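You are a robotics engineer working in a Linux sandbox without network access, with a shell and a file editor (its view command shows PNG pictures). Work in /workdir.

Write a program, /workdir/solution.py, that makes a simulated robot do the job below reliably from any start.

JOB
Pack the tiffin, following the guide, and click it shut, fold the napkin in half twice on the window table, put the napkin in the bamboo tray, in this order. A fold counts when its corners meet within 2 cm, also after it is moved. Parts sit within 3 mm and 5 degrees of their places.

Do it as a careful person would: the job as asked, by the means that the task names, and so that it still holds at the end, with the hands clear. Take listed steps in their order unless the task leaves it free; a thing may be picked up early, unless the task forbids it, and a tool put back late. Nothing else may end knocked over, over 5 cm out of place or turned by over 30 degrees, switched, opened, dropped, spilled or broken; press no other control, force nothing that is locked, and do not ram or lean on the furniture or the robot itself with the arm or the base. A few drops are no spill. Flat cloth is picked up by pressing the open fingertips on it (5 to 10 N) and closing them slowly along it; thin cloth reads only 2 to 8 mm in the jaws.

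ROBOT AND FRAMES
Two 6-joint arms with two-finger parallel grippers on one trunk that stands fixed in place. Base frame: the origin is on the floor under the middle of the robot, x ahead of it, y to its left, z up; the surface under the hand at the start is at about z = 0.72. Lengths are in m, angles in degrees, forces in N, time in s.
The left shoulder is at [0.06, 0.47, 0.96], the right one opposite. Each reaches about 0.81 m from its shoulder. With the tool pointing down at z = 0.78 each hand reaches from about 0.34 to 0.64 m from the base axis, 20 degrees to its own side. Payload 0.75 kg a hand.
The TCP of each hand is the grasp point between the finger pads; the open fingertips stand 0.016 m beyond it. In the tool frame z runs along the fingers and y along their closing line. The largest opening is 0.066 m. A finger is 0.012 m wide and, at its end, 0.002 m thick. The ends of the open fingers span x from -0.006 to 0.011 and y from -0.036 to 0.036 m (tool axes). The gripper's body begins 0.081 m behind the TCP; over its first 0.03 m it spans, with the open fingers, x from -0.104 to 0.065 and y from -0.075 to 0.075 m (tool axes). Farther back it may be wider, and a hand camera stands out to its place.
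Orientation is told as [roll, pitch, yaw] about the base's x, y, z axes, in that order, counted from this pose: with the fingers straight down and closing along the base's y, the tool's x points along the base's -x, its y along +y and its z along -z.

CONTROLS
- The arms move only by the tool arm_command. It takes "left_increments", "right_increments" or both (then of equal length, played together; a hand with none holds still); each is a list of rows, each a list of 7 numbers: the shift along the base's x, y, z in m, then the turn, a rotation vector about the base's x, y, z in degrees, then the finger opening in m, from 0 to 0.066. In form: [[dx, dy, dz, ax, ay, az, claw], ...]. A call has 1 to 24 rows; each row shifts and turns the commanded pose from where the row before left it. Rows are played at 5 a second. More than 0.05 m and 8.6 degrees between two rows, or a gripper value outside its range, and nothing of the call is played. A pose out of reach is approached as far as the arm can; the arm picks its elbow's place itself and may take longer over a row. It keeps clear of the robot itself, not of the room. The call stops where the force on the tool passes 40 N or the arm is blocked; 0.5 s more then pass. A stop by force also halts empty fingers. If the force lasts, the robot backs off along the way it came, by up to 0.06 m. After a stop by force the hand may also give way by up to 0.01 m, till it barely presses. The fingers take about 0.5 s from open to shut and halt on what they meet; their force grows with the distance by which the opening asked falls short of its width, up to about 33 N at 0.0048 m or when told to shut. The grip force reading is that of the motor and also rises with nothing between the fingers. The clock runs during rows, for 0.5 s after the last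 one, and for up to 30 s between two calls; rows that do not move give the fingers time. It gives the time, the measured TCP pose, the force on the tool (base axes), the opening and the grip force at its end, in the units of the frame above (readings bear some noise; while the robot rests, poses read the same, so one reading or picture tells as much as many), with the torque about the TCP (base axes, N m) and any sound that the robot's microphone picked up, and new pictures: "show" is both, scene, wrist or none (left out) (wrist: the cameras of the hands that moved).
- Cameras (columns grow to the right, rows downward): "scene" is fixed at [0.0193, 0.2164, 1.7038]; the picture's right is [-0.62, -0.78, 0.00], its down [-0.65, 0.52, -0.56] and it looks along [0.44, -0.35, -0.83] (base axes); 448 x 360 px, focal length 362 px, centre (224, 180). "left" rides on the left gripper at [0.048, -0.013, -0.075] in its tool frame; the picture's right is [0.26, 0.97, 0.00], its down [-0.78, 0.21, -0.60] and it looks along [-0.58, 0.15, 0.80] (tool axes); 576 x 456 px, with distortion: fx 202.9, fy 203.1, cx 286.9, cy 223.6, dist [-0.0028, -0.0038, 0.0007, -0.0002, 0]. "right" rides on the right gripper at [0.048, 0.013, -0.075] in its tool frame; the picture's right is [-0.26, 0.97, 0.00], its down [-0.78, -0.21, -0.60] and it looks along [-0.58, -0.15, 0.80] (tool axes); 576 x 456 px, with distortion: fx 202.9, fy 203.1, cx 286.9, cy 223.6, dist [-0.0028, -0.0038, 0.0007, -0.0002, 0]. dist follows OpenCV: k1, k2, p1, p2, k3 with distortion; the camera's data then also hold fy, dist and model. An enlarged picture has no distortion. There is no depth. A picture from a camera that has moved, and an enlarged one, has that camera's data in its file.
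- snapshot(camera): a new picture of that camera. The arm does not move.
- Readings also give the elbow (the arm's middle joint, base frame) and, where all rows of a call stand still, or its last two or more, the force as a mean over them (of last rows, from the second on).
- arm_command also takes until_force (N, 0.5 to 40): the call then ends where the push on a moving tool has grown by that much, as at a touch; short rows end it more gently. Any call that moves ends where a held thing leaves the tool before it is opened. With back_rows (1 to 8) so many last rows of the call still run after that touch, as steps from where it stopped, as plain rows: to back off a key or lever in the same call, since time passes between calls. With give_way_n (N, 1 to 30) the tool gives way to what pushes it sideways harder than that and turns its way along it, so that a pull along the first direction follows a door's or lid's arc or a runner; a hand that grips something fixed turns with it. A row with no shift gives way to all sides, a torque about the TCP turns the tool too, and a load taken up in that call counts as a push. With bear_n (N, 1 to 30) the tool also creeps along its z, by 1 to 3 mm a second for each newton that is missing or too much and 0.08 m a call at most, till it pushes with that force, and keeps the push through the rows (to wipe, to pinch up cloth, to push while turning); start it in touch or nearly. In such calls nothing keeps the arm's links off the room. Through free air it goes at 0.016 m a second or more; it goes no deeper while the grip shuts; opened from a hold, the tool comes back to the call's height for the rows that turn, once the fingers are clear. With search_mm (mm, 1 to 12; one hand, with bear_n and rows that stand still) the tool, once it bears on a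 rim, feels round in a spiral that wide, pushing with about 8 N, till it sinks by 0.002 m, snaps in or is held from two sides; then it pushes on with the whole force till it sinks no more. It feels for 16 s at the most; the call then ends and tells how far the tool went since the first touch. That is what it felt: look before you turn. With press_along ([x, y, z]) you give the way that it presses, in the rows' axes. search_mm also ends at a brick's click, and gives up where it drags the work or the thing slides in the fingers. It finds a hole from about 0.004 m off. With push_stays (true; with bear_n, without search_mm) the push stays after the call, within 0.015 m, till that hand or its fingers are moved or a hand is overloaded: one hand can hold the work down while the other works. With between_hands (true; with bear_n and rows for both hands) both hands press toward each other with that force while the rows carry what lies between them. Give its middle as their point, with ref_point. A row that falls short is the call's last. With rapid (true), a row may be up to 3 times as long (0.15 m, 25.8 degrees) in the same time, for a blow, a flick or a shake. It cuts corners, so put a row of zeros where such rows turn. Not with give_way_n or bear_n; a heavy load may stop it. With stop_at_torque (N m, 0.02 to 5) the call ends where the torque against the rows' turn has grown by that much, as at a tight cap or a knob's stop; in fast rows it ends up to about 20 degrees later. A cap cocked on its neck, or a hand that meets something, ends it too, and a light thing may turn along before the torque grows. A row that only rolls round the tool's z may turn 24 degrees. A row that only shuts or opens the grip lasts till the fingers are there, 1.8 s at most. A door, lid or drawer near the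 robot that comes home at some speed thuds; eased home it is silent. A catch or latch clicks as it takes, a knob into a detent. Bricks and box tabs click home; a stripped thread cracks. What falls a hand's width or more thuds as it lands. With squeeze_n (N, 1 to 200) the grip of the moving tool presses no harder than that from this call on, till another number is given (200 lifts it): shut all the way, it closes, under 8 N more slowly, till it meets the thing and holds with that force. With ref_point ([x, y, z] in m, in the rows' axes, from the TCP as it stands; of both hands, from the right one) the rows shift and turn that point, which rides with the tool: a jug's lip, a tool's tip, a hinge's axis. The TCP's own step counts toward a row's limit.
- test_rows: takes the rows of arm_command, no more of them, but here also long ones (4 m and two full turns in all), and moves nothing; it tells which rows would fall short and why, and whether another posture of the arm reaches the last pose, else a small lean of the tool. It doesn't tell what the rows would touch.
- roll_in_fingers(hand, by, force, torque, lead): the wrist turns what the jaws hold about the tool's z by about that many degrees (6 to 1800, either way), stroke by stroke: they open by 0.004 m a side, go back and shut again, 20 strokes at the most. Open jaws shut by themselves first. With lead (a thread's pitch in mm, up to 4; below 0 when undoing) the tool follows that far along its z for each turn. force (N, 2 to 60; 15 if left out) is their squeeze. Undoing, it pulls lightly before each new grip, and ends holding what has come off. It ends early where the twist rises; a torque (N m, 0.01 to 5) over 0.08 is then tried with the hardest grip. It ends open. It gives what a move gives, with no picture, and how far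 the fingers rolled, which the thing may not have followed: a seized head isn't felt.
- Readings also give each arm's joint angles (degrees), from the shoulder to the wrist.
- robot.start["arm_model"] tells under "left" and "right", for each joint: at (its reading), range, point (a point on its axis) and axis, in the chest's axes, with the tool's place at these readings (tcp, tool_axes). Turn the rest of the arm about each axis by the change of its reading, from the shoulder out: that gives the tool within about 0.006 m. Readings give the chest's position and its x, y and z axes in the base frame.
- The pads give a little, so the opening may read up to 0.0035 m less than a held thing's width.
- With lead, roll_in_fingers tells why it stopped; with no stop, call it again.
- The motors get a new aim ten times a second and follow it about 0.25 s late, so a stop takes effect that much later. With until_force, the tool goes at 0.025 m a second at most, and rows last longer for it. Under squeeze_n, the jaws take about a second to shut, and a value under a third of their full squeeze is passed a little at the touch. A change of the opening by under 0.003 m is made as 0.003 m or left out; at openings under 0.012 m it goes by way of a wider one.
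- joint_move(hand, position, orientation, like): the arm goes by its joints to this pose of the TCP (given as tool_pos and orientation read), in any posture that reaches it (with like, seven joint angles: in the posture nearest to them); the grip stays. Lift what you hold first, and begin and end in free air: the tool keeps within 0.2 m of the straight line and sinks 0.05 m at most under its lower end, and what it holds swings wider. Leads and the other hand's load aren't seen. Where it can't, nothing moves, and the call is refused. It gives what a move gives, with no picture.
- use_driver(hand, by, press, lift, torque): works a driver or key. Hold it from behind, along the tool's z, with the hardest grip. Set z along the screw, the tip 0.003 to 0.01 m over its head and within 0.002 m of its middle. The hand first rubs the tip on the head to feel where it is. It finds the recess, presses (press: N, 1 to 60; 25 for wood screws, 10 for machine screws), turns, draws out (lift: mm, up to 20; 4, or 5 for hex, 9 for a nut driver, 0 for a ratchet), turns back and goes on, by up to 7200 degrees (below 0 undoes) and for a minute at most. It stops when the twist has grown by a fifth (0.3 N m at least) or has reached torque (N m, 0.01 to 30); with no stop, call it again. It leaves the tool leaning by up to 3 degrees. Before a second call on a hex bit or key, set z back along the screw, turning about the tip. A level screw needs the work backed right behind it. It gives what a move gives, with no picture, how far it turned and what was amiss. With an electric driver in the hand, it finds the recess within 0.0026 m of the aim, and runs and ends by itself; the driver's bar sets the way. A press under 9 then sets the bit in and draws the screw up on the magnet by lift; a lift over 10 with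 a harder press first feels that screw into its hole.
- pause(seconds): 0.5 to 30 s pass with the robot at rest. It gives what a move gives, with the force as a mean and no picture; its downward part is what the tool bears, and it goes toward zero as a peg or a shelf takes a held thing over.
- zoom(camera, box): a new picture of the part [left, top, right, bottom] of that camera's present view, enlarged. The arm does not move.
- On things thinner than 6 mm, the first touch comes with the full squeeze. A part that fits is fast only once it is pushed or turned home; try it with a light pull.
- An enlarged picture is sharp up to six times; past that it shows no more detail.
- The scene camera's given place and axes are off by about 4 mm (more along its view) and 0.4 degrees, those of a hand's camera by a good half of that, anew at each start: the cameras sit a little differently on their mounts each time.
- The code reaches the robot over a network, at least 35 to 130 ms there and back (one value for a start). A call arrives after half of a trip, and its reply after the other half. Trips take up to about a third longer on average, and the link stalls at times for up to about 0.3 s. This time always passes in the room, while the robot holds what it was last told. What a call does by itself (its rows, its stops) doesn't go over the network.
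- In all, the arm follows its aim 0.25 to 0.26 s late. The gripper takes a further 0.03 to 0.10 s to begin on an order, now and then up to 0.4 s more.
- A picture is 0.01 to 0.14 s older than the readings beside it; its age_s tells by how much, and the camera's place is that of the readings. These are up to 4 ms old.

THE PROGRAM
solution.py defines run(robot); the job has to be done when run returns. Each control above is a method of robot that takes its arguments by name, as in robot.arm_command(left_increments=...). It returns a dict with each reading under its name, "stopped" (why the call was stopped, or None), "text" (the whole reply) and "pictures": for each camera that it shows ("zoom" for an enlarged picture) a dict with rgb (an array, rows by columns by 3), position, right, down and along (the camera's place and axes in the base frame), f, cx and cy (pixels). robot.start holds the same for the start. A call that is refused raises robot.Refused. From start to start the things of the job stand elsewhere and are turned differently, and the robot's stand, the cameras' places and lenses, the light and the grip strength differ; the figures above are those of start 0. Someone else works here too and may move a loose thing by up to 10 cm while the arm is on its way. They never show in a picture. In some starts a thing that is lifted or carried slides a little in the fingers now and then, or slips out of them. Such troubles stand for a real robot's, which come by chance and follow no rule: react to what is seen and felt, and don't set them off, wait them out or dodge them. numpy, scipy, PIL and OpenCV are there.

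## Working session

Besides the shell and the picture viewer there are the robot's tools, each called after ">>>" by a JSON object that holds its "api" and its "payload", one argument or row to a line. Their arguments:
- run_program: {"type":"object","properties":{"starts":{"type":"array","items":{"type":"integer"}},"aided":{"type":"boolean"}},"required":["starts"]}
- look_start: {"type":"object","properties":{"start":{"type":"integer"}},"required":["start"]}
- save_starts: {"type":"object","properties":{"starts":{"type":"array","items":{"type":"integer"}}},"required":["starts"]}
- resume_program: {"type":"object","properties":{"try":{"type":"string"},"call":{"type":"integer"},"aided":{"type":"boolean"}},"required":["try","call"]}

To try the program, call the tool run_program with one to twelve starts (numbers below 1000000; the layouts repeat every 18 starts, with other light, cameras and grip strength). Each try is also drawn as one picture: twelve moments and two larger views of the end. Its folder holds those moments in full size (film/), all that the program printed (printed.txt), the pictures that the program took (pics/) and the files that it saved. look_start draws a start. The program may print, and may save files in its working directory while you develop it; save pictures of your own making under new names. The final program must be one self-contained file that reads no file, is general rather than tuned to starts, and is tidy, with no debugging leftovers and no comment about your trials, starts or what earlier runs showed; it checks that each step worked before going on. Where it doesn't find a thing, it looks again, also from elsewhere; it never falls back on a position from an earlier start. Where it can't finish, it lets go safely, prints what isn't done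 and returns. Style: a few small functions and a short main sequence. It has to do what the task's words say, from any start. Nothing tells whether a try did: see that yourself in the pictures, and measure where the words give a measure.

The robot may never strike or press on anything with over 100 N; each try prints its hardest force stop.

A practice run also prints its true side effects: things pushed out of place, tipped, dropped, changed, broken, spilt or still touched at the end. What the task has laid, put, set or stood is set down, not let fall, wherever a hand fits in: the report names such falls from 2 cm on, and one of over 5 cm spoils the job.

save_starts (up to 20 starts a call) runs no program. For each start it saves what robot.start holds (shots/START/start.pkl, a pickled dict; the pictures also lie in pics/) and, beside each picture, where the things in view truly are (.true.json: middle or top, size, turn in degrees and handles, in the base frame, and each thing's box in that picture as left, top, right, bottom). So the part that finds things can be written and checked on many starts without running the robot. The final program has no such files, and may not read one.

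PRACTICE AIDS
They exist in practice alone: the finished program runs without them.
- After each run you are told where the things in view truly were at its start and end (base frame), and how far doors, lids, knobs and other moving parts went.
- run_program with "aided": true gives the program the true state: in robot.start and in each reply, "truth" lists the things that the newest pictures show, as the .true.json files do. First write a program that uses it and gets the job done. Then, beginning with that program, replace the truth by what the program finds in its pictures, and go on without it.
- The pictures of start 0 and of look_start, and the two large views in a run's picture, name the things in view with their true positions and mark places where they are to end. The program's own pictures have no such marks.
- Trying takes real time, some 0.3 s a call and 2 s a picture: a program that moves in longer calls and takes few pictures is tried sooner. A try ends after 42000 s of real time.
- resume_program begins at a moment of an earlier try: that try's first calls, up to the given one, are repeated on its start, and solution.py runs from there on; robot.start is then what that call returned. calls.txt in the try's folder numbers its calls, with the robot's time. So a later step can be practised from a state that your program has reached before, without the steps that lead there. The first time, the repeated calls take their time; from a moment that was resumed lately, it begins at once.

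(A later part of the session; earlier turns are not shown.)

```bash
cd /workdir; cat src/50_things.py src/70_napkin.py
```

```text
# ---------------------------------------------------------------- things

def ring(radius, z=0.0, count=72):
    angles = np.linspace(0, 2 * np.pi, count, endpoint=False)
    return np.c_[radius * np.cos(angles), radius * np.sin(angles), np.full(count, z)]


TIN_RADIUS, LADDOO_RADIUS = 0.056, 0.0185
# Per kind: the points whose hull is its outline, and how high their origin lies over its foot.
SHAPES = {
    "yellow tin": (ring(TIN_RADIUS), 0.046),
    "red tin": (ring(TIN_RADIUS), 0.046),
    "green tin": (ring(TIN_RADIUS), 0.052),
    "lid": (ring(TIN_RADIUS), 0.009),
    "roti": (np.vstack([ring(0.012, end, 36)[:, [2, 0, 1]] * [1, 1, 0.85] for end in (-0.033, 0.033)]), 0.010),
    "laddoo": (np.vstack([ring(LADDOO_RADIUS * np.cos(a), LADDOO_RADIUS * np.sin(a), 40)
                          for a in np.linspace(-1.1, 1.5, 20)]), 0.0168),
}
RESTING = np.array([0.02, 0.02, 0.0007, 0.002, 0.002, 0.5])      # how far a first guess may be off
IN_HAND = np.array([0.01, 0.01, 0.01, 0.2, 0.2, 0.2])


class Thing:
    def __init__(self, kind, pos, rot=np.eye(3)):
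        self.kind, self.pos, self.rot = kind, np.array(pos, float), rot
        self.body, self.height = SHAPES[kind]
        self.support = 0.0

    def points(self):
        return self.pos + self.body @ self.rot.T

    def outline(self, view, count=60):
        """Points spread evenly along its outline in a view: in its own axes, as pixels, their normals."""
        pixels = view.project(self.points())
        hull = cv2.convexHull(np.float32(pixels), returnPoints=False)[:, 0]
        hull = np.r_[hull, hull[0]]
        length = np.r_[0, np.cumsum(np.linalg.norm(np.diff(pixels[hull], axis=0), axis=1))]
        marks = (np.arange(count) + 0.5) / count * length[-1]
        own = np.transpose([np.interp(marks, length, axis) for axis in self.body[hull].T])
        pixels = view.project(self.pos + own @ self.rot.T)
        return own, pixels, normals(pixels, view.project(self.pos))

    def marks(self, view, reach):
        """Its outline's points with a clear edge in reach; and how many are in sight at all."""
        own, pixels, outward = self.outline(view)
        seen = sample(view.free, pixels) > 0.5
        found, clear = find_edges(view.layers, pixels, outward, reach, 0.12)
        clear &= seen & (sample(view.free, found) > 0.5)
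        return own[clear], found[clear], outward[clear], seen.sum()

    def fit(self, views, spread=RESTING, reach=0.006):
        """Move it onto the edges in these views; support tells what share of its outline they bear out."""
        pos, rot, x = self.pos, self.rot, np.zeros(6)

        def misses(x):
            self.pos, self.rot = pos + x[:3], turn(x[3:]) @ rot
            return np.concatenate([((view.project(self.pos + own @ self.rot.T) - found) * outward).sum(1)
                                   for view, (own, found, outward, _) in zip(views, marks)])

        def misfit(x):
            miss = misses(x)
            return np.r_[miss / np.sqrt(1 + (miss / softness) ** 2), 0.7 * x / spread]

        scales = [view.f / np.linalg.norm(view.pos - pos) for view in views]
        for share in (1, 0.6, 0.3, 0.15, 0.15):
            marks = [self.marks(view, max(2.5, share * reach * scale)) for view, scale in zip(views, scales)]
            softness = max(0.8, share * reach * np.mean(scales) / 2)
            x = least_squares(misfit, x, x_scale=spread, max_nfev=8).x
        self.miss = misses(x)
        self.support = (np.abs(self.miss) < 1.0).sum() / max(25, sum(mark[3] for mark in marks))
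        return self



# ---------------------------------------------------------------- the napkin

NAPKIN = 0.26
PINCH, SLACK = 0.04, 0.002
HANGING = (NAPKIN - PINCH) / 2


class Cloth:
    """Where some views show the napkin, on a plan round a point."""

    def __init__(self, views, centre, half=0.16, z=TABLE_Z + 0.002):
        self.plan = Plan(centre[:2], half, 0.001)
        votes = sum(self.vote(view, z) for view in views)
        mask = cv2.morphologyEx(np.uint8(votes > 0), cv2.MORPH_OPEN, disc(2))
        self.mask = cv2.morphologyEx(mask, cv2.MORPH_CLOSE, disc(4)) > 0
        self.points = self.plan.xy[self.mask]
        rim = self.mask & (cv2.dilate(np.uint8((votes < 0) & ~self.mask), disc(1)) > 0)
        slope = np.stack(np.gradient(cv2.GaussianBlur(np.float32(self.mask), (0, 0), 3)), -1)
        self.rim, self.outward = self.plan.xy[rim], -unit(slope[rim] + 1e-9)

    def vote(self, view, z):
        """Above 0 for cloth (red checks, and what is not as yellow as wood beside them), below 0 for none."""
        rgb, seen = self.plan.lay(view, view.rgb, z)
        red, green, blue = np.moveaxis(rgb, 2, 0)
        total = rgb.sum(2) + 20
        seen = (seen > 0.5) & (total > 0.3 * np.percentile(total, 95))
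        yellow = (green - blue) / total
        checks = cv2.erode(np.uint8(seen & ((red - 2 * green + blue) / total > 0.1)), disc(2))
        if checks.sum() < 50:
            return -1.0 * seen
        near = cv2.dilate(checks, disc(26)) > 0
        pale = np.median(yellow[seen & (cv2.morphologyEx(checks, cv2.MORPH_CLOSE, disc(14)) > 0)])
        wood = np.float32(seen & (yellow > pale + 0.025))
        around = cv2.blur(yellow * wood, (61, 61)) / (cv2.blur(wood, (61, 61)) + 1e-6)
        cloth = near & (yellow < pale + np.maximum(0.025, 0.5 * (around - pale)))
        return seen * np.where(cloth | (checks > 0), 1.0, -0.9)

    def corner(self, guess, u, v, within=0.05):
        """The corner near a guess whose edges run inward along u and v; or None."""
        axes = np.array([u[:2], v[:2]])
        local = (self.points - guess[:2]) @ axes.T
        local = local[np.abs(local).max(1) < within]
        if len(local) < 300:
            return None
        rim, spot = (self.rim - guess[:2]) @ axes.T, local[local.sum(1).argmin()]
        for reach in (0.03, 0.012):
            for k in (0, 1):
                along = rim[:, 1 - k] - spot[1 - k]
                on = (self.outward @ axes[k] < -0.8) & (np.abs(rim[:, k] - spot[k]) < reach) & (along > -0.01) & (along < 0.04)
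                if on.sum() < 8:
                    return None
                nearest = np.argsort(along[on])[:22]
                spot[k] = np.median(rim[on, k][nearest])
        return at(guess[:2] + spot @ axes, TABLE_Z)

    def edge(self, point, inward, within=0.03):
        """Where the outermost layer begins, on a finger's way inward through a point."""
        offset = self.points - point[:2]
        along, across = offset @ inward[:2], offset @ np.cross(UP, inward)[:2]
        along = along[(np.abs(across) < 0.008) & (np.abs(along) < within)]
        return point + inward * np.percentile(along, 1) if len(along) > 50 else point

    def box(self):
        """The middle, the two sides and the turn (within 45 degrees) of the rectangle round it."""
        middle, sides, degrees = cv2.minAreaRect(np.float32(self.points))
        quarters = round(degrees / 90)
        return at(middle, TABLE_Z), np.array(sides[::-1] if quarters % 2 else sides), np.radians(degrees - 90 * quarters)


def survey(arm, guess):
    """The napkin's middle, its two sides and its turn, from two views of one hand."""
    arm.opening = OPEN
    for _ in range(3):
        views, side = [], np.sign(arm.shoulder[1])
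        for yaw in (0.0, -side * np.pi / 2):
            spot = arm.shoulder + limited(at(guess - 0.03 * heading(yaw) - arm.shoulder, 0), 0.56)
            arm.move(*arm.reaching(at(spot, TABLE_Z + 0.22), hand_pose(yaw)))
            views.append(look(arm))
        box = Cloth(views, guess, 0.33).box()
        DEBUG("survey", box)
        if gap(box[0], guess) < 0.08:
            break
        guess = box[0]
    return box


def slide_napkin(arm, middle, shift):
    """Press the open fingertips on the napkin and draw it along the table."""
    arm.opening = OPEN
    pos, rot = arm.reaching(middle + 0.08 * unit(shift) + 0.012 * UP, hand_pose(wrap(bearing(shift), np.pi)))
    arm.move(pos + 0.06 * UP, rot)
    arm.move(pos, rot, within=0.004)
    count = int(np.linalg.norm(shift) / 0.008) + 1
    play({arm: [[0] * 6 + [OPEN]] * 8 + [[*shift / count, 0, 0, 0, OPEN]] * count}, bear_n=6, press_along=[0, 0, -1])
    DEBUG("slid")
    settle({arm: (arm.pos + 0.08 * UP, arm.rot)}, 0.01)


def levelling(arm):
    """The row that turns a hand about its fingertips till both stand equally high."""
    line = arm.rot[:, 1]
    spin = np.cross(line, at(line, 0)) + BIAS.get(arm, 0) * np.cross(UP, line)
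    return [*np.cross(arm.rot @ TIP, spin), *np.degrees(spin), arm.opening]


BIAS = {}


def pinch(poses):
    """Press the open fingertips on the cloth at these poses and shut them slowly, again if they halt early."""
    press = dict(bear_n=9, press_along=[0, 0, -1])
    creep = {arm: 0.004 * unit(at(pos - arm.shoulder, 0)) for arm, (pos, _) in poses.items()}
    for height in (0.035, 0.014):
        settle({arm: (pos - creep[arm] + height * UP, rot) for arm, (pos, rot) in poses.items()}, height / 8)
    DEBUG("above")
    play({arm: [[*-creep[arm] / 9, 0, 0, 0, arm.opening]] * 9 for arm in poses}, **press)
    DEBUG("touched")
    play({arm: [levelling(arm)] + [[0] * 6 + [arm.opening]] * 2 for arm in poses}, **press)
    DEBUG("pressed")
    widths = {arm: np.r_[np.linspace(arm.opening, 0.012, 8)[1:], 0, 0, 0] for arm in poses}
    for _ in range(4):
        play({arm: [[0] * 6 + [w] for w in steps] for arm, steps in widths.items()}, **press)
        DEBUG("closed")
        widths = {arm: (0.026, 0.026, 0, 0, 0) for arm in poses if arm.width > 0.004 and (arm.squeeze < 25 or arm.width > 0.007)}
        if not widths:
            break
    for arm in poses:
        arm.opening = 0.0
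    DEBUG("shut")


def carry(holds, angle, places, step=0.02):
    """Take what the hands hold through places, each a point for its middle and a turn; give the last poses.

    holds gives each hand's fingertips and orientation for the middle at the origin and no turn. A hand
    that has to lean for its reach does so about the held edge, which lies across the bearing `angle`.
    """
    ways = {arm: [] for arm in holds}
    for point, spin in places:
        for arm, (tip, rot) in holds.items():
            tip, toward = point + turn(spin * UP) @ tip, angle + spin
            toward += np.pi * (heading(toward) @ (tip - arm.shoulder) < 0)
            ways[arm].append(arm.reaching(tip, turn(spin * UP) @ rot, toward))
    sweep(ways, step)
    return {arm: way[-1] for arm, way in ways.items()}


def drape(holds, angle, end, toward, run):
    """Lift pinched cloth till it hangs, brush it along toward a bearing, lay it flat up to `end` and let go."""
    start, ahead = at(np.mean([arm.tip for arm in holds], 0), TABLE_Z), heading(toward)
    spin, begin, high = toward - np.pi - angle, end - run * ahead, (HANGING + 0.035) * UP

    def along(*places):
        return [(end + way * ahead + height * UP, spin) for way, height in places]

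    settle(carry(holds, angle, [(start + 0.03 * UP, 0)]), 0.003)
    DEBUG("lifted")
    carry(holds, angle, [(start + (begin - start) * k + high, spin * k) for k in (0, 0.25, 0.5, 0.75, 1, 1, 1)])
    DEBUG("hang")
    slope = along((0.02 - run, HANGING - 0.005), (-0.1, HANGING - 0.022), (-0.03, 0.026), (0, 0.012))
    settle(carry(holds, angle, slope, 0.012), 0.004)
    DEBUG("down")
    for arm in holds:
        arm.opening = 0.02
    play({arm: [[0] * 6 + [w] for w in (0.012, 0.02)] for arm in holds})
    carry(holds, angle, along((0.022, 0.012), (0.022, 0.09)), 0.01)
    DEBUG("left")


def edge_middle(cloth, guess, inward):
    """The middle of a whole side of the napkin, between its two corners."""
    along = np.cross(UP, inward)
    corners = [cloth.corner(guess + sign * along * NAPKIN / 2, inward, -sign * along) for sign in (1, -1)]
    DEBUG("corners", corners)
    if any(corner is None for corner in corners):
        raise Trouble("a corner of the napkin is not in sight")
    return cloth.edge(np.mean(corners, 0), inward)


def fold(box, rots, insets, end, toward, run):
    """Pinch both ends of the middle line, let the halves hang together, and draw them out flat."""
    (middle, sides, angle), signs = box, {arm: np.sign(arm.shoulder[1]) for arm in rots}
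    inward = {arm: -sign * heading(angle + np.pi / 2) for arm, sign in signs.items()}
    spots = {arm: middle - inward[arm] * sides[1] / 2 for arm in rots}
    for arm in rots:
        arm.opening = PINCH
    for height in (0.2, 0.11):
        settle({arm: arm.reaching(spots[arm] + height * UP, rot) for arm, rot in rots.items()}, height / 8)
    spots = {arm: edge_middle(Cloth([look(arm)], spots[arm], 0.2), spots[arm], inward[arm]) + inset * inward[arm]
             for arm, inset in zip(rots, insets)}
    poses = {arm: arm.reaching(spots[arm], rot, bearing(inward[arm])) for arm, rot in rots.items()}
    DEBUG("spots", spots)
    pinch(poses)
    left, right = rots
    half = unit(at(left.tip - right.tip, 0)) * (gap(spots[left], spots[right]) - SLACK) / 2
    drape({arm: (signs[arm] * half, poses[arm][1]) for arm in rots}, bearing(half) - np.pi / 2, end, toward, run)


def first_fold(left, right, box, table_edge):
    rot = hand_pose(box[2] + np.pi / 2)
    fold(box, {left: rot, right: rot}, (0.016, 0.016), at((max(0.4, table_edge + 0.14), 0.105), TABLE_Z), np.radians(93), 0.16)


def second_fold(left, right, box):
    rots = {arm: hand_pose(box[2] + quarter, 0.28, box[2] - quarter) for arm, quarter in ((left, np.pi / 2), (right, -np.pi / 2))}
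    fold(box, rots, (0.018, 0.03), at((0.33, -0.01), TABLE_Z), np.pi, 0.21)
```

```bash
cd /workdir; cat t_common.py t_naph.py t15.py; cat build.sh; cat off.py
```

```text
import pickle, os
np.set_printoptions(suppress=True,precision=3,linewidth=200)
NAME={'laddoo sweet':'laddoo','roti roll':'roti','red tiffin tin':'red tin','green tiffin tin':'green tin','yellow rice tin':'yellow tin','tiffin lid':'lid'}
D=np.radians
class Dev:
    def __init__(s,robot,state=None):
        s.robot=robot; s.T=[]; s.log=[]
        if hasattr(robot,'arm_command'):
            inner=robot.arm_command
            def logged(**o):
                r=inner(**o); odd=[l for l in r['text'].split('\n') if l.strip() and not l.startswith(('left_','right_','chest','t:','left joints allow','right joints allow','stops so far'))]
                if odd: print('  !! t=%.1f'%r['t'],odd)
                return r
            robot.arm_command=logged
        if state:
            st=pickle.load(open(state,'rb')); now=robot.start; robot.start=dict(now,arm_model=st['model']); s.T=st['T']; s.board=st['board']
        s.R,s.L=Arm(robot,'right'),Arm(robot,'left'); s.note(robot.start)
        if state: s.R.offsets,s.R.mount=st['R']; s.L.offsets,s.L.mount=st['L']; s.R.opening=st.get('opening',OPEN)
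    def note(s,r):
        new=r.get('truth',[]); s.T=[o for o in s.T if o['name'] not in [n['name'] for n in new]]+new
    def look(s,arm=None,tag=''):
        arm=arm or s.R; r=s.robot.snapshot(camera=arm.side); s.note(r); s.log.append(dict(tag=tag,side=arm.side,q=arm.q.copy(),width=arm.width,pic=r['pictures'][arm.side],truth=r.get('truth'))); return View(r['pictures'][arm.side],arm)
    def scene(s,P=None,half=0.1):
        if P is None: r=s.robot.snapshot(camera='scene')
        else:
            s.sv=v=View(s.robot.snapshot(camera='scene')['pictures']['scene']) if not hasattr(s,'sv') else s.sv; u=v.project(np.array(P)); h=half*v.f/np.linalg.norm(v.pos-P)
            r=s.robot.zoom(camera='scene',box=[max(0,u[0]-h*1.25),max(0,u[1]-h),min(448,u[0]+h*1.25),min(360,u[1]+h)])
        s.note(r); return r
    def true(s,name): return [o for o in s.T if NAME.get(o['name'],o['name'])==name]
    def show(s,name): print('   truth',name,[(o['centre'],o.get('yaw'),o.get('tilt')) for o in s.true(name)])
    def thing(s,o):
        tb=s.true('blue board')[0]; k=NAME[o['name']]
        p=on_board(s.board,(at(o['centre'],0)-at(tb['centre'],0))@turn(D(tb['yaw']+90)*UP)); p[2]=o['foot_top_z'][0]+SHAPES[k][1]
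        return Thing(k,p,turn(D(o['yaw']+90)*UP))
    def calib(s):
        R=s.R; b=find_board(View(s.robot.start['pictures']['scene'])); V=[]
        for dx,dy,z,yaw,lean,w in [(0.02,0.17,0.98,0,-15,.066),(0.02,-0.12,0.98,0,-15,.04),(-0.03,-0.12,0.92,-70,0,.066),(-0.03,-0.02,0.92,-100,0,.04),(-0.05,0.05,0.92,80,0,.066),(0.02,0.2,0.9,20,0,.04)]:
            R.opening=w; R.move(at(b[:2]+[dx,dy],z),hand_pose(D(yaw),D(lean),D(yaw))); V.append(s.look(tag='survey'))
        s.board,n,e=calibrate(V,b); s.V=V; print('calib',n,round(e,2))
    def st(s,tag='',arm=None):
        A=arm or s.R; r=A.reply; print(tag,'pos',(A.pos*1e3).round(1),'tilt',np.degrees(A.rot[:2,2]).round(1),'F',A.force,'w',A.width,'gf',r[A.side+'_grip_force'],r['stopped'],[l for l in r['text'].split('\n') if not l.startswith(('left','right','chest','t:'))])
    def save(s):
        pickle.dump(dict(model=s.robot.start['arm_model'],T=s.T,board=s.board if hasattr(s,'board') else None,R=(s.R.offsets,s.R.mount),L=(s.L.offsets,s.L.mount),log=s.log,opening=s.R.opening),open('state.pkl','wb'))
def corners(d):
    return np.array(d.true('napkin')[0]['own_corners'])
def nap(d,tag=''):
    if not d.true('napkin'): return
    o=d.true('napkin')[0]; print('   nap',tag,(np.array(o['own_corners'])*1e3).round().astype(int).tolist(),o['top_z'],o['lies_open'])
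def calibL(d):
    L,R=d.L,d.R; V=list(d.V)
    for x,y,z,yaw in [(0.36,0.0,0.9,-90),(0.36,0.04,0.92,40)]:
        R.move(*R.reaching(np.array([x,y,z]),hand_pose(D(yaw)))); V.append(d.look(R,tag='right'))
    R.move(np.array([.3,-.42,.95]),hand_pose(0))
    for x,y,z,yaw,lean,w in [(0.36,0.02,0.96,-90,0,.066),(0.45,0.06,0.9,-120,0,.04),(0.33,-0.06,0.92,-50,15,.066),(0.33,0.08,0.95,0,0,.04),(0.38,0.12,0.86,70,0,.066)]:
        L.opening=w; L.move(np.array([x,y,z]),hand_pose(D(yaw),D(lean),D(yaw))); V.append(d.look(L,tag='left'))
    d.board,n,e=calibrate(V,d.board); print('calibL',n,round(e,2))
def mine(d,p):
    tb=d.true('blue board')[0]; p=np.array(p,float)
    return on_board(d.board,(p-at(tb['centre'],0))@turn(D(tb['yaw']+90)*UP))

def P(x,y,z): return np.array([x,y,z],float)
X,Y=P(1,0,0),P(0,1,0)
def shot(d,tag,pic=True):
    if pic: d.scene(P(.38,-.05,.75),.25)
    nap(d,tag); print('     L',(d.L.tip*1e3).round(),d.L.width,'R',(d.R.tip*1e3).round(),d.R.width,d.L.reply['stopped'] or d.R.reply['stopped'] or '')
def hook(d):
    def look(arm):
        v=d.look(arm); nap(d); return v
    globals()['look']=look
DRY=bool(os.environ.get('DRY'))
def close_up(d,A,p,tag,half=.035):
    v=View(d.robot.start['pictures'][A.side],None); v=d.look(A); u=v.project(p); h=half*v.f/np.linalg.norm(v.pos-p)
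    r=d.robot.zoom(camera=A.side,box=np.clip([u[0]-1.25*h,u[1]-h,u[0]+1.25*h,u[1]+h],0,[576,456,576,456]).tolist()); cv2.imwrite('z_%02d_%s.png'%(d.n,tag),r['pictures']['zoom']['rgb'][...,::-1]); d.n+=1
def napkin_hooks(d):
    L,R=d.L,d.R; d.n=0; m=lambda v:(np.array(v)*1e3).round().astype(int).tolist(); d.spots={}
    def dbg(tag,*a):
        if DRY: return
        if tag=='survey':
            print('survey',m(a[0][0][:2]),m(a[0][1]),round(float(np.degrees(a[0][2]))),'true',m(mine(d,d.true('napkin')[0]['centre'])[:2])); return
        if tag=='corners':
            c=np.array([mine(d,k) for k in corners(d)]); o=[None if p is None else m((p-c[np.linalg.norm(c-p,axis=1).argmin()])[:2]) for p in a[0] if p is None or np.linalg.norm(c-p,axis=1).min()<.04]
            if o: print('   corners',o)
            return
        if tag=='spots': d.spots=a[0]; return
        off=lambda:[m(A.tip-p) for A,p in d.spots.items()]
        if tag in('pressed','shut'):
            for A in d.spots: d.look(A,tag)
        if tag in('above','touched'): return
        if tag in('pressed','slid'): print('  ',tag,(off(),[round(float(np.degrees(A.rot[2,1])),1) for A in d.spots]) if tag=='pressed' else m(L.tip)); return
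        if tag=='closed': print('   closed',[(A.width,A.squeeze) for A in d.spots]); return
        r=d.scene(P(.4,-.08,.76),.24); cv2.imwrite('z_%02d_%s.png'%(d.n,tag.split()[0]),r['pictures']['zoom']['rgb'][...,::-1]); d.n+=1
        if not d.true('napkin'): return
        c=corners(d); pairs=[(i,j) for i in range(4) for j in range(i) if np.linalg.norm(c[i]-c[j])<.07]
        if tag in('shut','lifted'): print('  ',tag,off() if tag=='shut' else [A.width for A in d.spots],'len',[round(1e3*np.linalg.norm(c[i]-c[j])) for i,j in((0,1),(2,3),(1,2),(0,3))])
        else: print(tag,'t=%.0f'%R.reply['t'],{'%d%d'%(i,j):round(1e3*np.linalg.norm(c[i]-c[j])) for i,j in pairs},*((m(c),d.true('napkin')[0]['top_z']) if tag in('left','end','placed','laid') else ()))
        if tag=='lifted':
            for A in d.spots: close_up(d,A,A.tip,'grip_'+A.side)
    globals().update(DEBUG=dbg,nap=lambda *a:None)
    if DRY:
        d.boxes=[(P(.4,.07,.72),P(.26,.26,0),.1),(P(.40,.035,.72),P(.26,.13,0),.12),(P(.375,-.015,.72),P(.13,.13,0),0.)]
        class Fake:
            def __init__(s,*a): pass
            def box(s): return d.boxes.pop(0)
        globals().update(Cloth=Fake,edge_middle=lambda c,g,i:g)
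def park(A): A.move(*A.reaching(P(.33,np.sign(A.shoulder[1])*.3,.95),hand_pose(np.sign(A.shoulder[1])*.5)))
def napkin_steps(d,steps):
    L,R=d.L,d.R; edge=d.board[0]-.22; napkin_hooks(d); mid=P(edge+.2,.1,TABLE_Z)
    if 1 in steps:
        box=survey(L,mid)
        for _ in range(3):
            if gap(box[0]+.115*heading(box[2]-np.pi/2),R.shoulder)<.595 and box[0][0]>.33: break
            mid=P(max(.39,edge+.16),.06,TABLE_Z); slide_napkin(L,box[0],mid-box[0]); box=survey(L,mid)
        first_fold(L,R,box,edge); park(R); print('CALL fold1 done',R.reply['t'])
    if 2 in steps:
        box=survey(L,P(.41,.03,TABLE_Z)); second_fold(L,R,box); park(L); park(R); DEBUG('end'); print('CALL fold2 done',L.reply['t'])
def carry(holds,angle,places,step=0.02):
    ways={arm:[] for arm in holds}
    for point,spin,trail in places:
        for arm,(tip,rot) in holds.items():
            tip,toward=point+turn(spin*UP)@tip,angle+spin
            rot=leaning(trail,toward)@turn(spin*UP)@rot
            ways[arm].append(arm.reaching(tip,rot,toward+np.pi*(heading(toward)@(tip-arm.shoulder)<0)))
    sweep(ways,step); return {arm:way[-1] for arm,way in ways.items()}
def report(d,tag,ahead,n,pic=False):
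    if DRY: return
    r=d.scene(at(d.R.tip-.06*ahead,.75),.17)
    if pic: cv2.imwrite('z_%02d_%s.png'%(d.n,tag.split()[0]),r['pictures']['zoom']['rgb'][...,::-1]); d.n+=1
    c=corners(d); B=np.array([ahead,np.cross(UP,ahead),UP]); m=lambda v:(v*1e3).round().astype(int).tolist()
    if n==1: print(' ',tag,m((B@(c[1]-c[2]))[:3 if tag=='hang' else 2]),m((B@(c[0]-c[3]))[:3 if tag=='hang' else 2]))
    else: print(' ',tag,'max',round(1e3*max(np.linalg.norm(a-b) for a in c for b in c)),m(((c-c.mean(0))@B.T)[:,:3 if tag=='hang' else 2]))
def lay(d,holds,angle,end,toward,run,trail,H,n,floor=TABLE_Z,first=False,sign=1):
    start,ahead=at(np.mean([a.tip for a in holds],0),floor),heading(toward); spin=wrap(toward-np.pi-angle,np.pi); begin=end-run*ahead; high=(H+.035)*UP
    s0=0 if first else spin
    if first: settle(carry(holds,angle,[(start+.03*UP,0,0)]),.003); DEBUG('lifted')
    else: start=start+0; carry(holds,angle,[(at(start,TABLE_Z)+.05*(at(d.back,0))+.09*UP,d.spin,0)]); s0=d.spin; start=start+.07*d.back
    carry(holds,angle,[(start+(begin-start)*k+high,s0+(spin-s0)*k,0) for k in(0,.25,.5,.75,1,1,1)]); report(d,'hang',ahead,n,first)
    t=sign*trail
    settle(carry(holds,angle,[(end+w*ahead+h*UP,spin,t*k) for w,h,k in((.02-run,H-.003,.2),(-.1,H-.022,.5),(-.03,.028,1),(0,.014,1))],.012),.004)
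    report(d,'down %d'%np.degrees(trail),ahead,n,True); d.spin,d.back=spin,-ahead
    return lambda:let_go(d,holds,angle,end,ahead,spin,t,n)
def let_go(d,holds,angle,end,ahead,spin,t,n):
    for a in holds: a.opening=.02
    play({a:[[0]*6+[w] for w in(.012,.02)] for a in holds})
    carry(holds,angle,[(end+.02*ahead+.035*UP,spin,t),(end+.025*ahead+.1*UP,spin,0)],.01); report(d,'left',ahead,n,True)
def fold1(d,box,trails):
    L,R=d.L,d.R; middle,sides,angle=box; signs={L:1,R:-1}; rot={a:hand_pose(angle-s*np.pi/2,.21,angle-s*np.pi/2) for a,s in signs.items()}
    inward={a:-s*heading(angle+np.pi/2) for a,s in signs.items()}; spots={a:middle-inward[a]*sides[1]/2 for a in signs}; L.opening=R.opening=PINCH
    for h in(.2,.11): settle({a:a.reaching(spots[a]+h*UP,rot[a],bearing(inward[a])) for a in signs},h/8)
    spots={a:edge_middle(Cloth([look(a)],spots[a],.2),spots[a],inward[a])+.016*inward[a] for a in signs}
    poses={a:a.reaching(spots[a],rot[a],bearing(inward[a])) for a in signs}; DEBUG('spots',spots); pinch(poses)
    half=unit(at(L.tip-R.tip,0))*(gap(*spots.values())-SLACK)/2; holds={a:(s*half,poses[a][1]) for a,s in signs.items()}
    for k,t in enumerate(trails): done=lay(d,holds,bearing(half)-np.pi/2,P(.34,.025,TABLE_Z),D(188),.17,D(t),HANGING,1,first=k==0)
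    done()
def fold2(d,box,w,trails):
    R=d.R; middle,sides,angle=box; angle=angle+np.pi/2; R.opening=w; rot=hand_pose(angle-np.pi/2)
    if not DRY:
        c=np.array([mine(d,k) for k in corners(d)]); true=c.mean(0)-.062*heading(angle-np.pi/2); print('  box off',((middle-true)*1e3).round()[:2]); middle=at(true,TABLE_Z+.001)
    pose=R.reaching(middle,rot,angle-np.pi/2); R.move(pose[0]+.1*UP,pose[1]); DEBUG('spots',{R:middle}); pinch({R:pose})
    holds={R:(np.zeros(3),pose[1])}; H=(NAPKIN-w)/2
    for k,t in enumerate(trails): lay(d,holds,angle,P(.36,-.06,TABLE_Z),D(-90),.17,D(t),H,2,first=k==0)
    tray=mine(d,d.true('bamboo tray')[0]['centre'])
    lay(d,holds,angle,at(tray,TRAY_FLOOR)+.05*Y,D(90),.18,D(25),H,2,floor=TRAY_FLOOR+.01,sign=-1)()
def run(robot):
    d=Dev(robot); L,R=d.L,d.R; hook(d); c=d.true('napkin')[0]['centre']; w=(.04,.05,.066)[int(1e3*c[0]+1e3*c[1])%3]; print('W',w)
    try:
        L.move(P(.3,.3,.95)); d.calib(); calibL(d); napkin_hooks(d); edge=d.board[0]-.22
        dbg=DEBUG; globals()['DEBUG']=lambda tag,*a:None if tag in('survey','corners','slid','closed') else dbg(tag,*a)
        if DRY: d.boxes=[(P(.4,.07,.72),P(.26,.26,0),float(os.environ.get('YAW',0))),(P(.40,.035,.72),P(.13,.26,0),.22)]
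        box=survey(L,P(edge+.2,.1,TABLE_Z))
        for _ in range(3):
            if gap(box[0]+.115*heading(box[2]-np.pi/2),R.shoulder)<.595 and box[0][0]>.33: break
            mid=P(max(.39,edge+.16),.06,TABLE_Z); slide_napkin(L,box[0],mid-box[0]); box=survey(L,mid)
        fold1(d,box,(28,0,28)); park(R); box=survey(L,P(.4,.03,TABLE_Z)); park(L); print('CALL',L.reply['t']); fold2(d,box,w,(0,28))
    finally: d.save()
#!/bin/bash
# usage: build.sh [tail]   (default: src/90_main.py)
cd /workdir; cat src/[1-8]*.py > lib.py; cat lib.py ${1:-src/90_main.py} > solution.py; python3 -m py_compile solution.py
import pickle, numpy as np, cv2
exec(open('lib.py').read()); exec(open('t_common.py').read())
from mont import mont
class FakeRobot:
    def __init__(s,start): s.start=start
def load(f,start=0):
    st=pickle.load(open(f,'rb')); s0=pickle.load(open(f'shots/{start%18}/start.pkl','rb')); s0['arm_model']=st['model']
    d=Dev(FakeRobot(s0),f); d.views=[]
    for e in st['log']:
        A=d.R if e['side']=='right' else d.L; A.q=e['q']; A.width=e['width']; v=View(e['pic'],A); v.tag=e['tag']; v.truth=e['truth']; d.views.append(v)
    return d
def draw(v,pts,col=(0,255,0),im=None,r=2):
    im=np.uint8(np.clip(v.rgb,0,255)).copy() if im is None else im
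    for p in v.project(np.array(pts,float).reshape(-1,3)):
        if abs(p).max()<2000: cv2.circle(im,tuple(np.int32(p*16)),r*16,col,1,cv2.LINE_AA,4)
    return im
def ortho(v,c,half,z=0.721,cell=0.0005,pts=()):
    P=Plan(c[:2],half,cell); im,seen=P.lay(v,v.rgb,z); im=np.uint8(np.clip(im,0,255)).copy()
    for p in pts:
        u=(np.array(p[:2])-P.xy[0,0])/cell; cv2.drawMarker(im,(int(round(u[1])),int(round(u[0]))),(0,255,0),cv2.MARKER_CROSS,9,1)
    return im[::-1,::-1].copy()
def showcloth(v,c,half=.16,pts=()):
    C=Cloth([v],c,half); im=ortho(v,c,half,z=.722,cell=.001)[::-1,::-1].copy()
    im[~C.mask]//=2
    for p in C.rim: u=np.int32(np.round((p-C.plan.xy[0,0])/.001)); im[u[0],u[1]]=(0,255,255)
    for p in pts:
        if p is not None: u=(p[:2]-C.plan.xy[0,0])/.001; cv2.circle(im,(int(round(u[1])),int(round(u[0]))),3,(0,0,255),-1)
    return im[::-1,::-1].copy()
```

```bash
cd /workdir; cat dry.py; cat mont.py; ls runs | tail -20; ls runs/041_start3
```

```text
"""kinematic dry run: python3 dry.py start [state.pkl]  (runs solution.py against a perfect arm, blank pictures)"""
import sys,pickle,copy,numpy as np,runpy,os,json
from scipy.spatial.transform import Rotation as Rot
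G=runpy.run_path('solution.py'); Arm=G['Arm']
class Robot:
    Refused=Exception
    def __init__(s,start,state=None):
        s.start=pickle.load(open(f'/workdir/shots/{start%18}/start.pkl','rb')); s.t=0; s.calls=0
        s.start['truth']=json.load(open(f'/workdir/shots/{start%18}/pics/000_scene.true.json'))['things']
        if state:
            st=pickle.load(open(state,'rb')); s.start['arm_model']=st['model']; s.start.pop('truth')
        s.A={k:Arm(s,k) for k in('left','right')}
        if state:
            for e in st['log']: s.A[e['side']].q=e['q']
        s.cmd={k:a.forward(a.q)[:2] for k,a in s.A.items()}; s.w={k:.066 for k in s.A}; s.start.update(s.reply())
    def reply(s):
        r=dict(stopped=None,text='',t=s.t,pictures=dict(s.start['pictures']))
        for k,a in s.A.items():
            p,R,_=a.forward(a.q); q=np.zeros(7); q[a.JOINTS]=np.degrees(a.q)
            r.update({k+'_tool_pos':p,k+'_orientation':Rot.from_matrix(R@G['DOWN_POSE']).as_euler('xyz',degrees=True),k+'_joint angles':q,k+'_width':max(s.w[k],.002),k+'_ft_force':[0,0,0],k+'_ft_torque':[0,0,0],k+'_grip_force':0})
        return r
    def arm_command(s,**o):
        s.calls+=1; n=0
        for k,a in s.A.items():
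            rows=o.get(k+'_increments',[]); assert len(rows)<=24; n=max(n,len(rows))
            for row in rows:
                assert np.linalg.norm(row[:3])<=.05 and np.linalg.norm(row[3:6])<=8.6 and 0<=row[6]<=.066,row
                p,R=s.cmd[k]; s.cmd[k]=(p+row[:3],Rot.from_rotvec(row[3:6],degrees=True).as_matrix()@R); s.w[k]=row[6]
                q=a.inverse(*s.cmd[k],a.q)
                if q is not None: a.q=a.q+np.sign(q-a.q)*np.maximum(np.abs(q-a.q)-a.FRICTION,0)
        s.t+=n*.2+.6; return s.reply()
    def snapshot(s,camera): return s.reply()
    def zoom(s,camera,box): return s.reply()
r=Robot(int(sys.argv[1]),sys.argv[2] if len(sys.argv)>2 else None); os.makedirs('/tmp/dry',exist_ok=True); os.chdir('/tmp/dry')
G['run'](r); print('dry ok',r.t,r.calls)
import sys,glob
from PIL import Image, ImageDraw
def mont(fs,out='v/a.png',cols=3,w=448):
    ims=[Image.open(f).convert('RGB') if isinstance(f,str) else Image.fromarray(f) for f in fs]
    h=max(int(im.size[1]*w/im.size[0]) for im in ims)
    cols=min(cols,len(ims))
    W=Image.new('RGB',(w*cols,h*((len(ims)+cols-1)//cols)))
    for i,im in enumerate(ims):
        im=im.resize((w,int(im.size[1]*w/im.size[0])),Image.LANCZOS)
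        if isinstance(fs[i],str): ImageDraw.Draw(im).text((3,3),fs[i].split('/')[-1],fill=(255,255,0))
        W.paste(im,((i%cols)*w,(i//cols)*h))
    W.save(out)
if __name__=='__main__':
    cols=int(sys.argv[1]); w=int(sys.argv[2])
    mont(sys.argv[3:],cols=cols,w=w)
036_start3
037_start3
038_start10
038_start14
038_start3
038_start5
039_start10
039_start14
039_start3
039_start5
040_start0
040_start12
040_start3
040_start5
040_start7
040_start8
041_start3
041_start5
041_start7
041_start8
calls.txt
film
film.png
pics
printed.txt
solution.py
state.pkl
z_00_shut.png
z_01_lifted.png
z_02_grip_left.png
z_03_grip_right.png
z_04_hang.png
z_05_down.png
z_06_down.png
z_07_down.png
z_08_left.png
z_09_shut.png
z_10_lifted.png
z_11_grip_right.png
z_12_hang.png
z_13_down.png
z_14_down.png
z_15_down.png
z_16_left.png
```

```bash
cd /workdir; cat runs/041_start3/printed.txt; cat runs/041_start8/printed.txt; python3 mont.py 4 400 runs/041_start3/z_*.png
```

```text
W 0.04
calib 283 0.23
calibL 398 0.08
   pressed ([[-1, 0, 2], [0, -1, 3]], [0.7, -0.2])
   shut [[0, -1, 2], [0, 0, 3]] len [261, 260, 214, 230]
   lifted [0.0019, 0.0022] len [261, 260, 196, 211]
  hang [17, -10, -15] [-4, -12, -1]
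  down 28 [-15, -9] [-2, -11]
  hang [-2, -10, -18] [-1, -12, -3]
  down 0 [-13, -8] [-3, -11]
  hang [-3, -11, -18] [0, -12, -3]
  down 28 [-15, -9] [-3, -12]
  left [-15, -9] [-3, -12]
CALL 157.2
  box off [ 1. -1.]
   pressed ([[0, 2, 2]], [0.2])
   shut [[1, 3, 2]] len [237, 223, 10, 14]
   lifted [0.0026] len [226, 211, 9, 13]
  hang max 26 [[-9, 3, -9], [9, -2, -7], [11, -2, 5], [-11, 1, 9]]
  down 0 max 25 [[-12, 0], [-4, -2], [13, 2], [4, -1]]
  hang max 34 [[-12, 1, -9], [6, 1, -7], [18, -3, 6], [-12, 1, 9]]
  down 28 max 22 [[-11, 0], [-5, -1], [11, 3], [4, -2]]
  hang max 25 [[6, 3, -10], [-8, -4, -5], [-9, -5, 9], [10, 6, 8]]
  down 25 max 24 [[-11, 0], [-8, -2], [6, -2], [13, 3]]
  left max 24 [[-11, 0], [-8, -2], [5, -2], [13, 3]]
W 0.05
calib 293 0.28
calibL 530 0.13
   pressed ([[-3, 2, 2], [2, 2, 2]], [0.3, -0.4])
   shut [[-3, 2, 2], [3, 2, 2]] len [260, 260, 231, 226]
   lifted [0.0022, 0.0022] len [260, 260, 210, 209]
  hang [10, -2, 0] [-1, -4, -4]
  down 28 [2, -1] [-3, -3]
  hang [15, -1, -1] [-1, -4, -3]
  down 0 [5, 0] [-2, -2]
  hang [15, -1, 0] [0, -3, -4]
  down 28 [3, -1] [-4, -1]
  left [3, -1] [-4, -2]
CALL 153.8
  box off [2. 1.]
   pressed ([[-1, 1, 0]], [0.5])
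   shut [[-1, 2, 1]] len [240, 217, 17, 10]
   lifted [0.0082] len [241, 186, 56, 12]
  hang max 163 [[-41, 11, -18], [98, -58, -19], [-35, 26, 23], [-23, 19, 15]]
  down 0 max 128 [[-66, -12], [39, -79], [17, 47], [10, 43]]
  hang max 160 [[-20, 34, -10], [78, -78, -11], [-38, 29, 14], [-21, 16, 6]]
  down 28 max 156 [[-66, -3], [23, -103], [26, 53], [18, 52]]
  hang max 131 [[51, -29, -17], [39, 69, -17], [-36, -20, 19], [-53, -19, 14]]
  down 25 max 120 [[47, 6], [7, 57], [-16, -61], [-38, -1]]
  left max 120 [[46, 6], [7, 57], [-16, -61], [-38, -1]]
```

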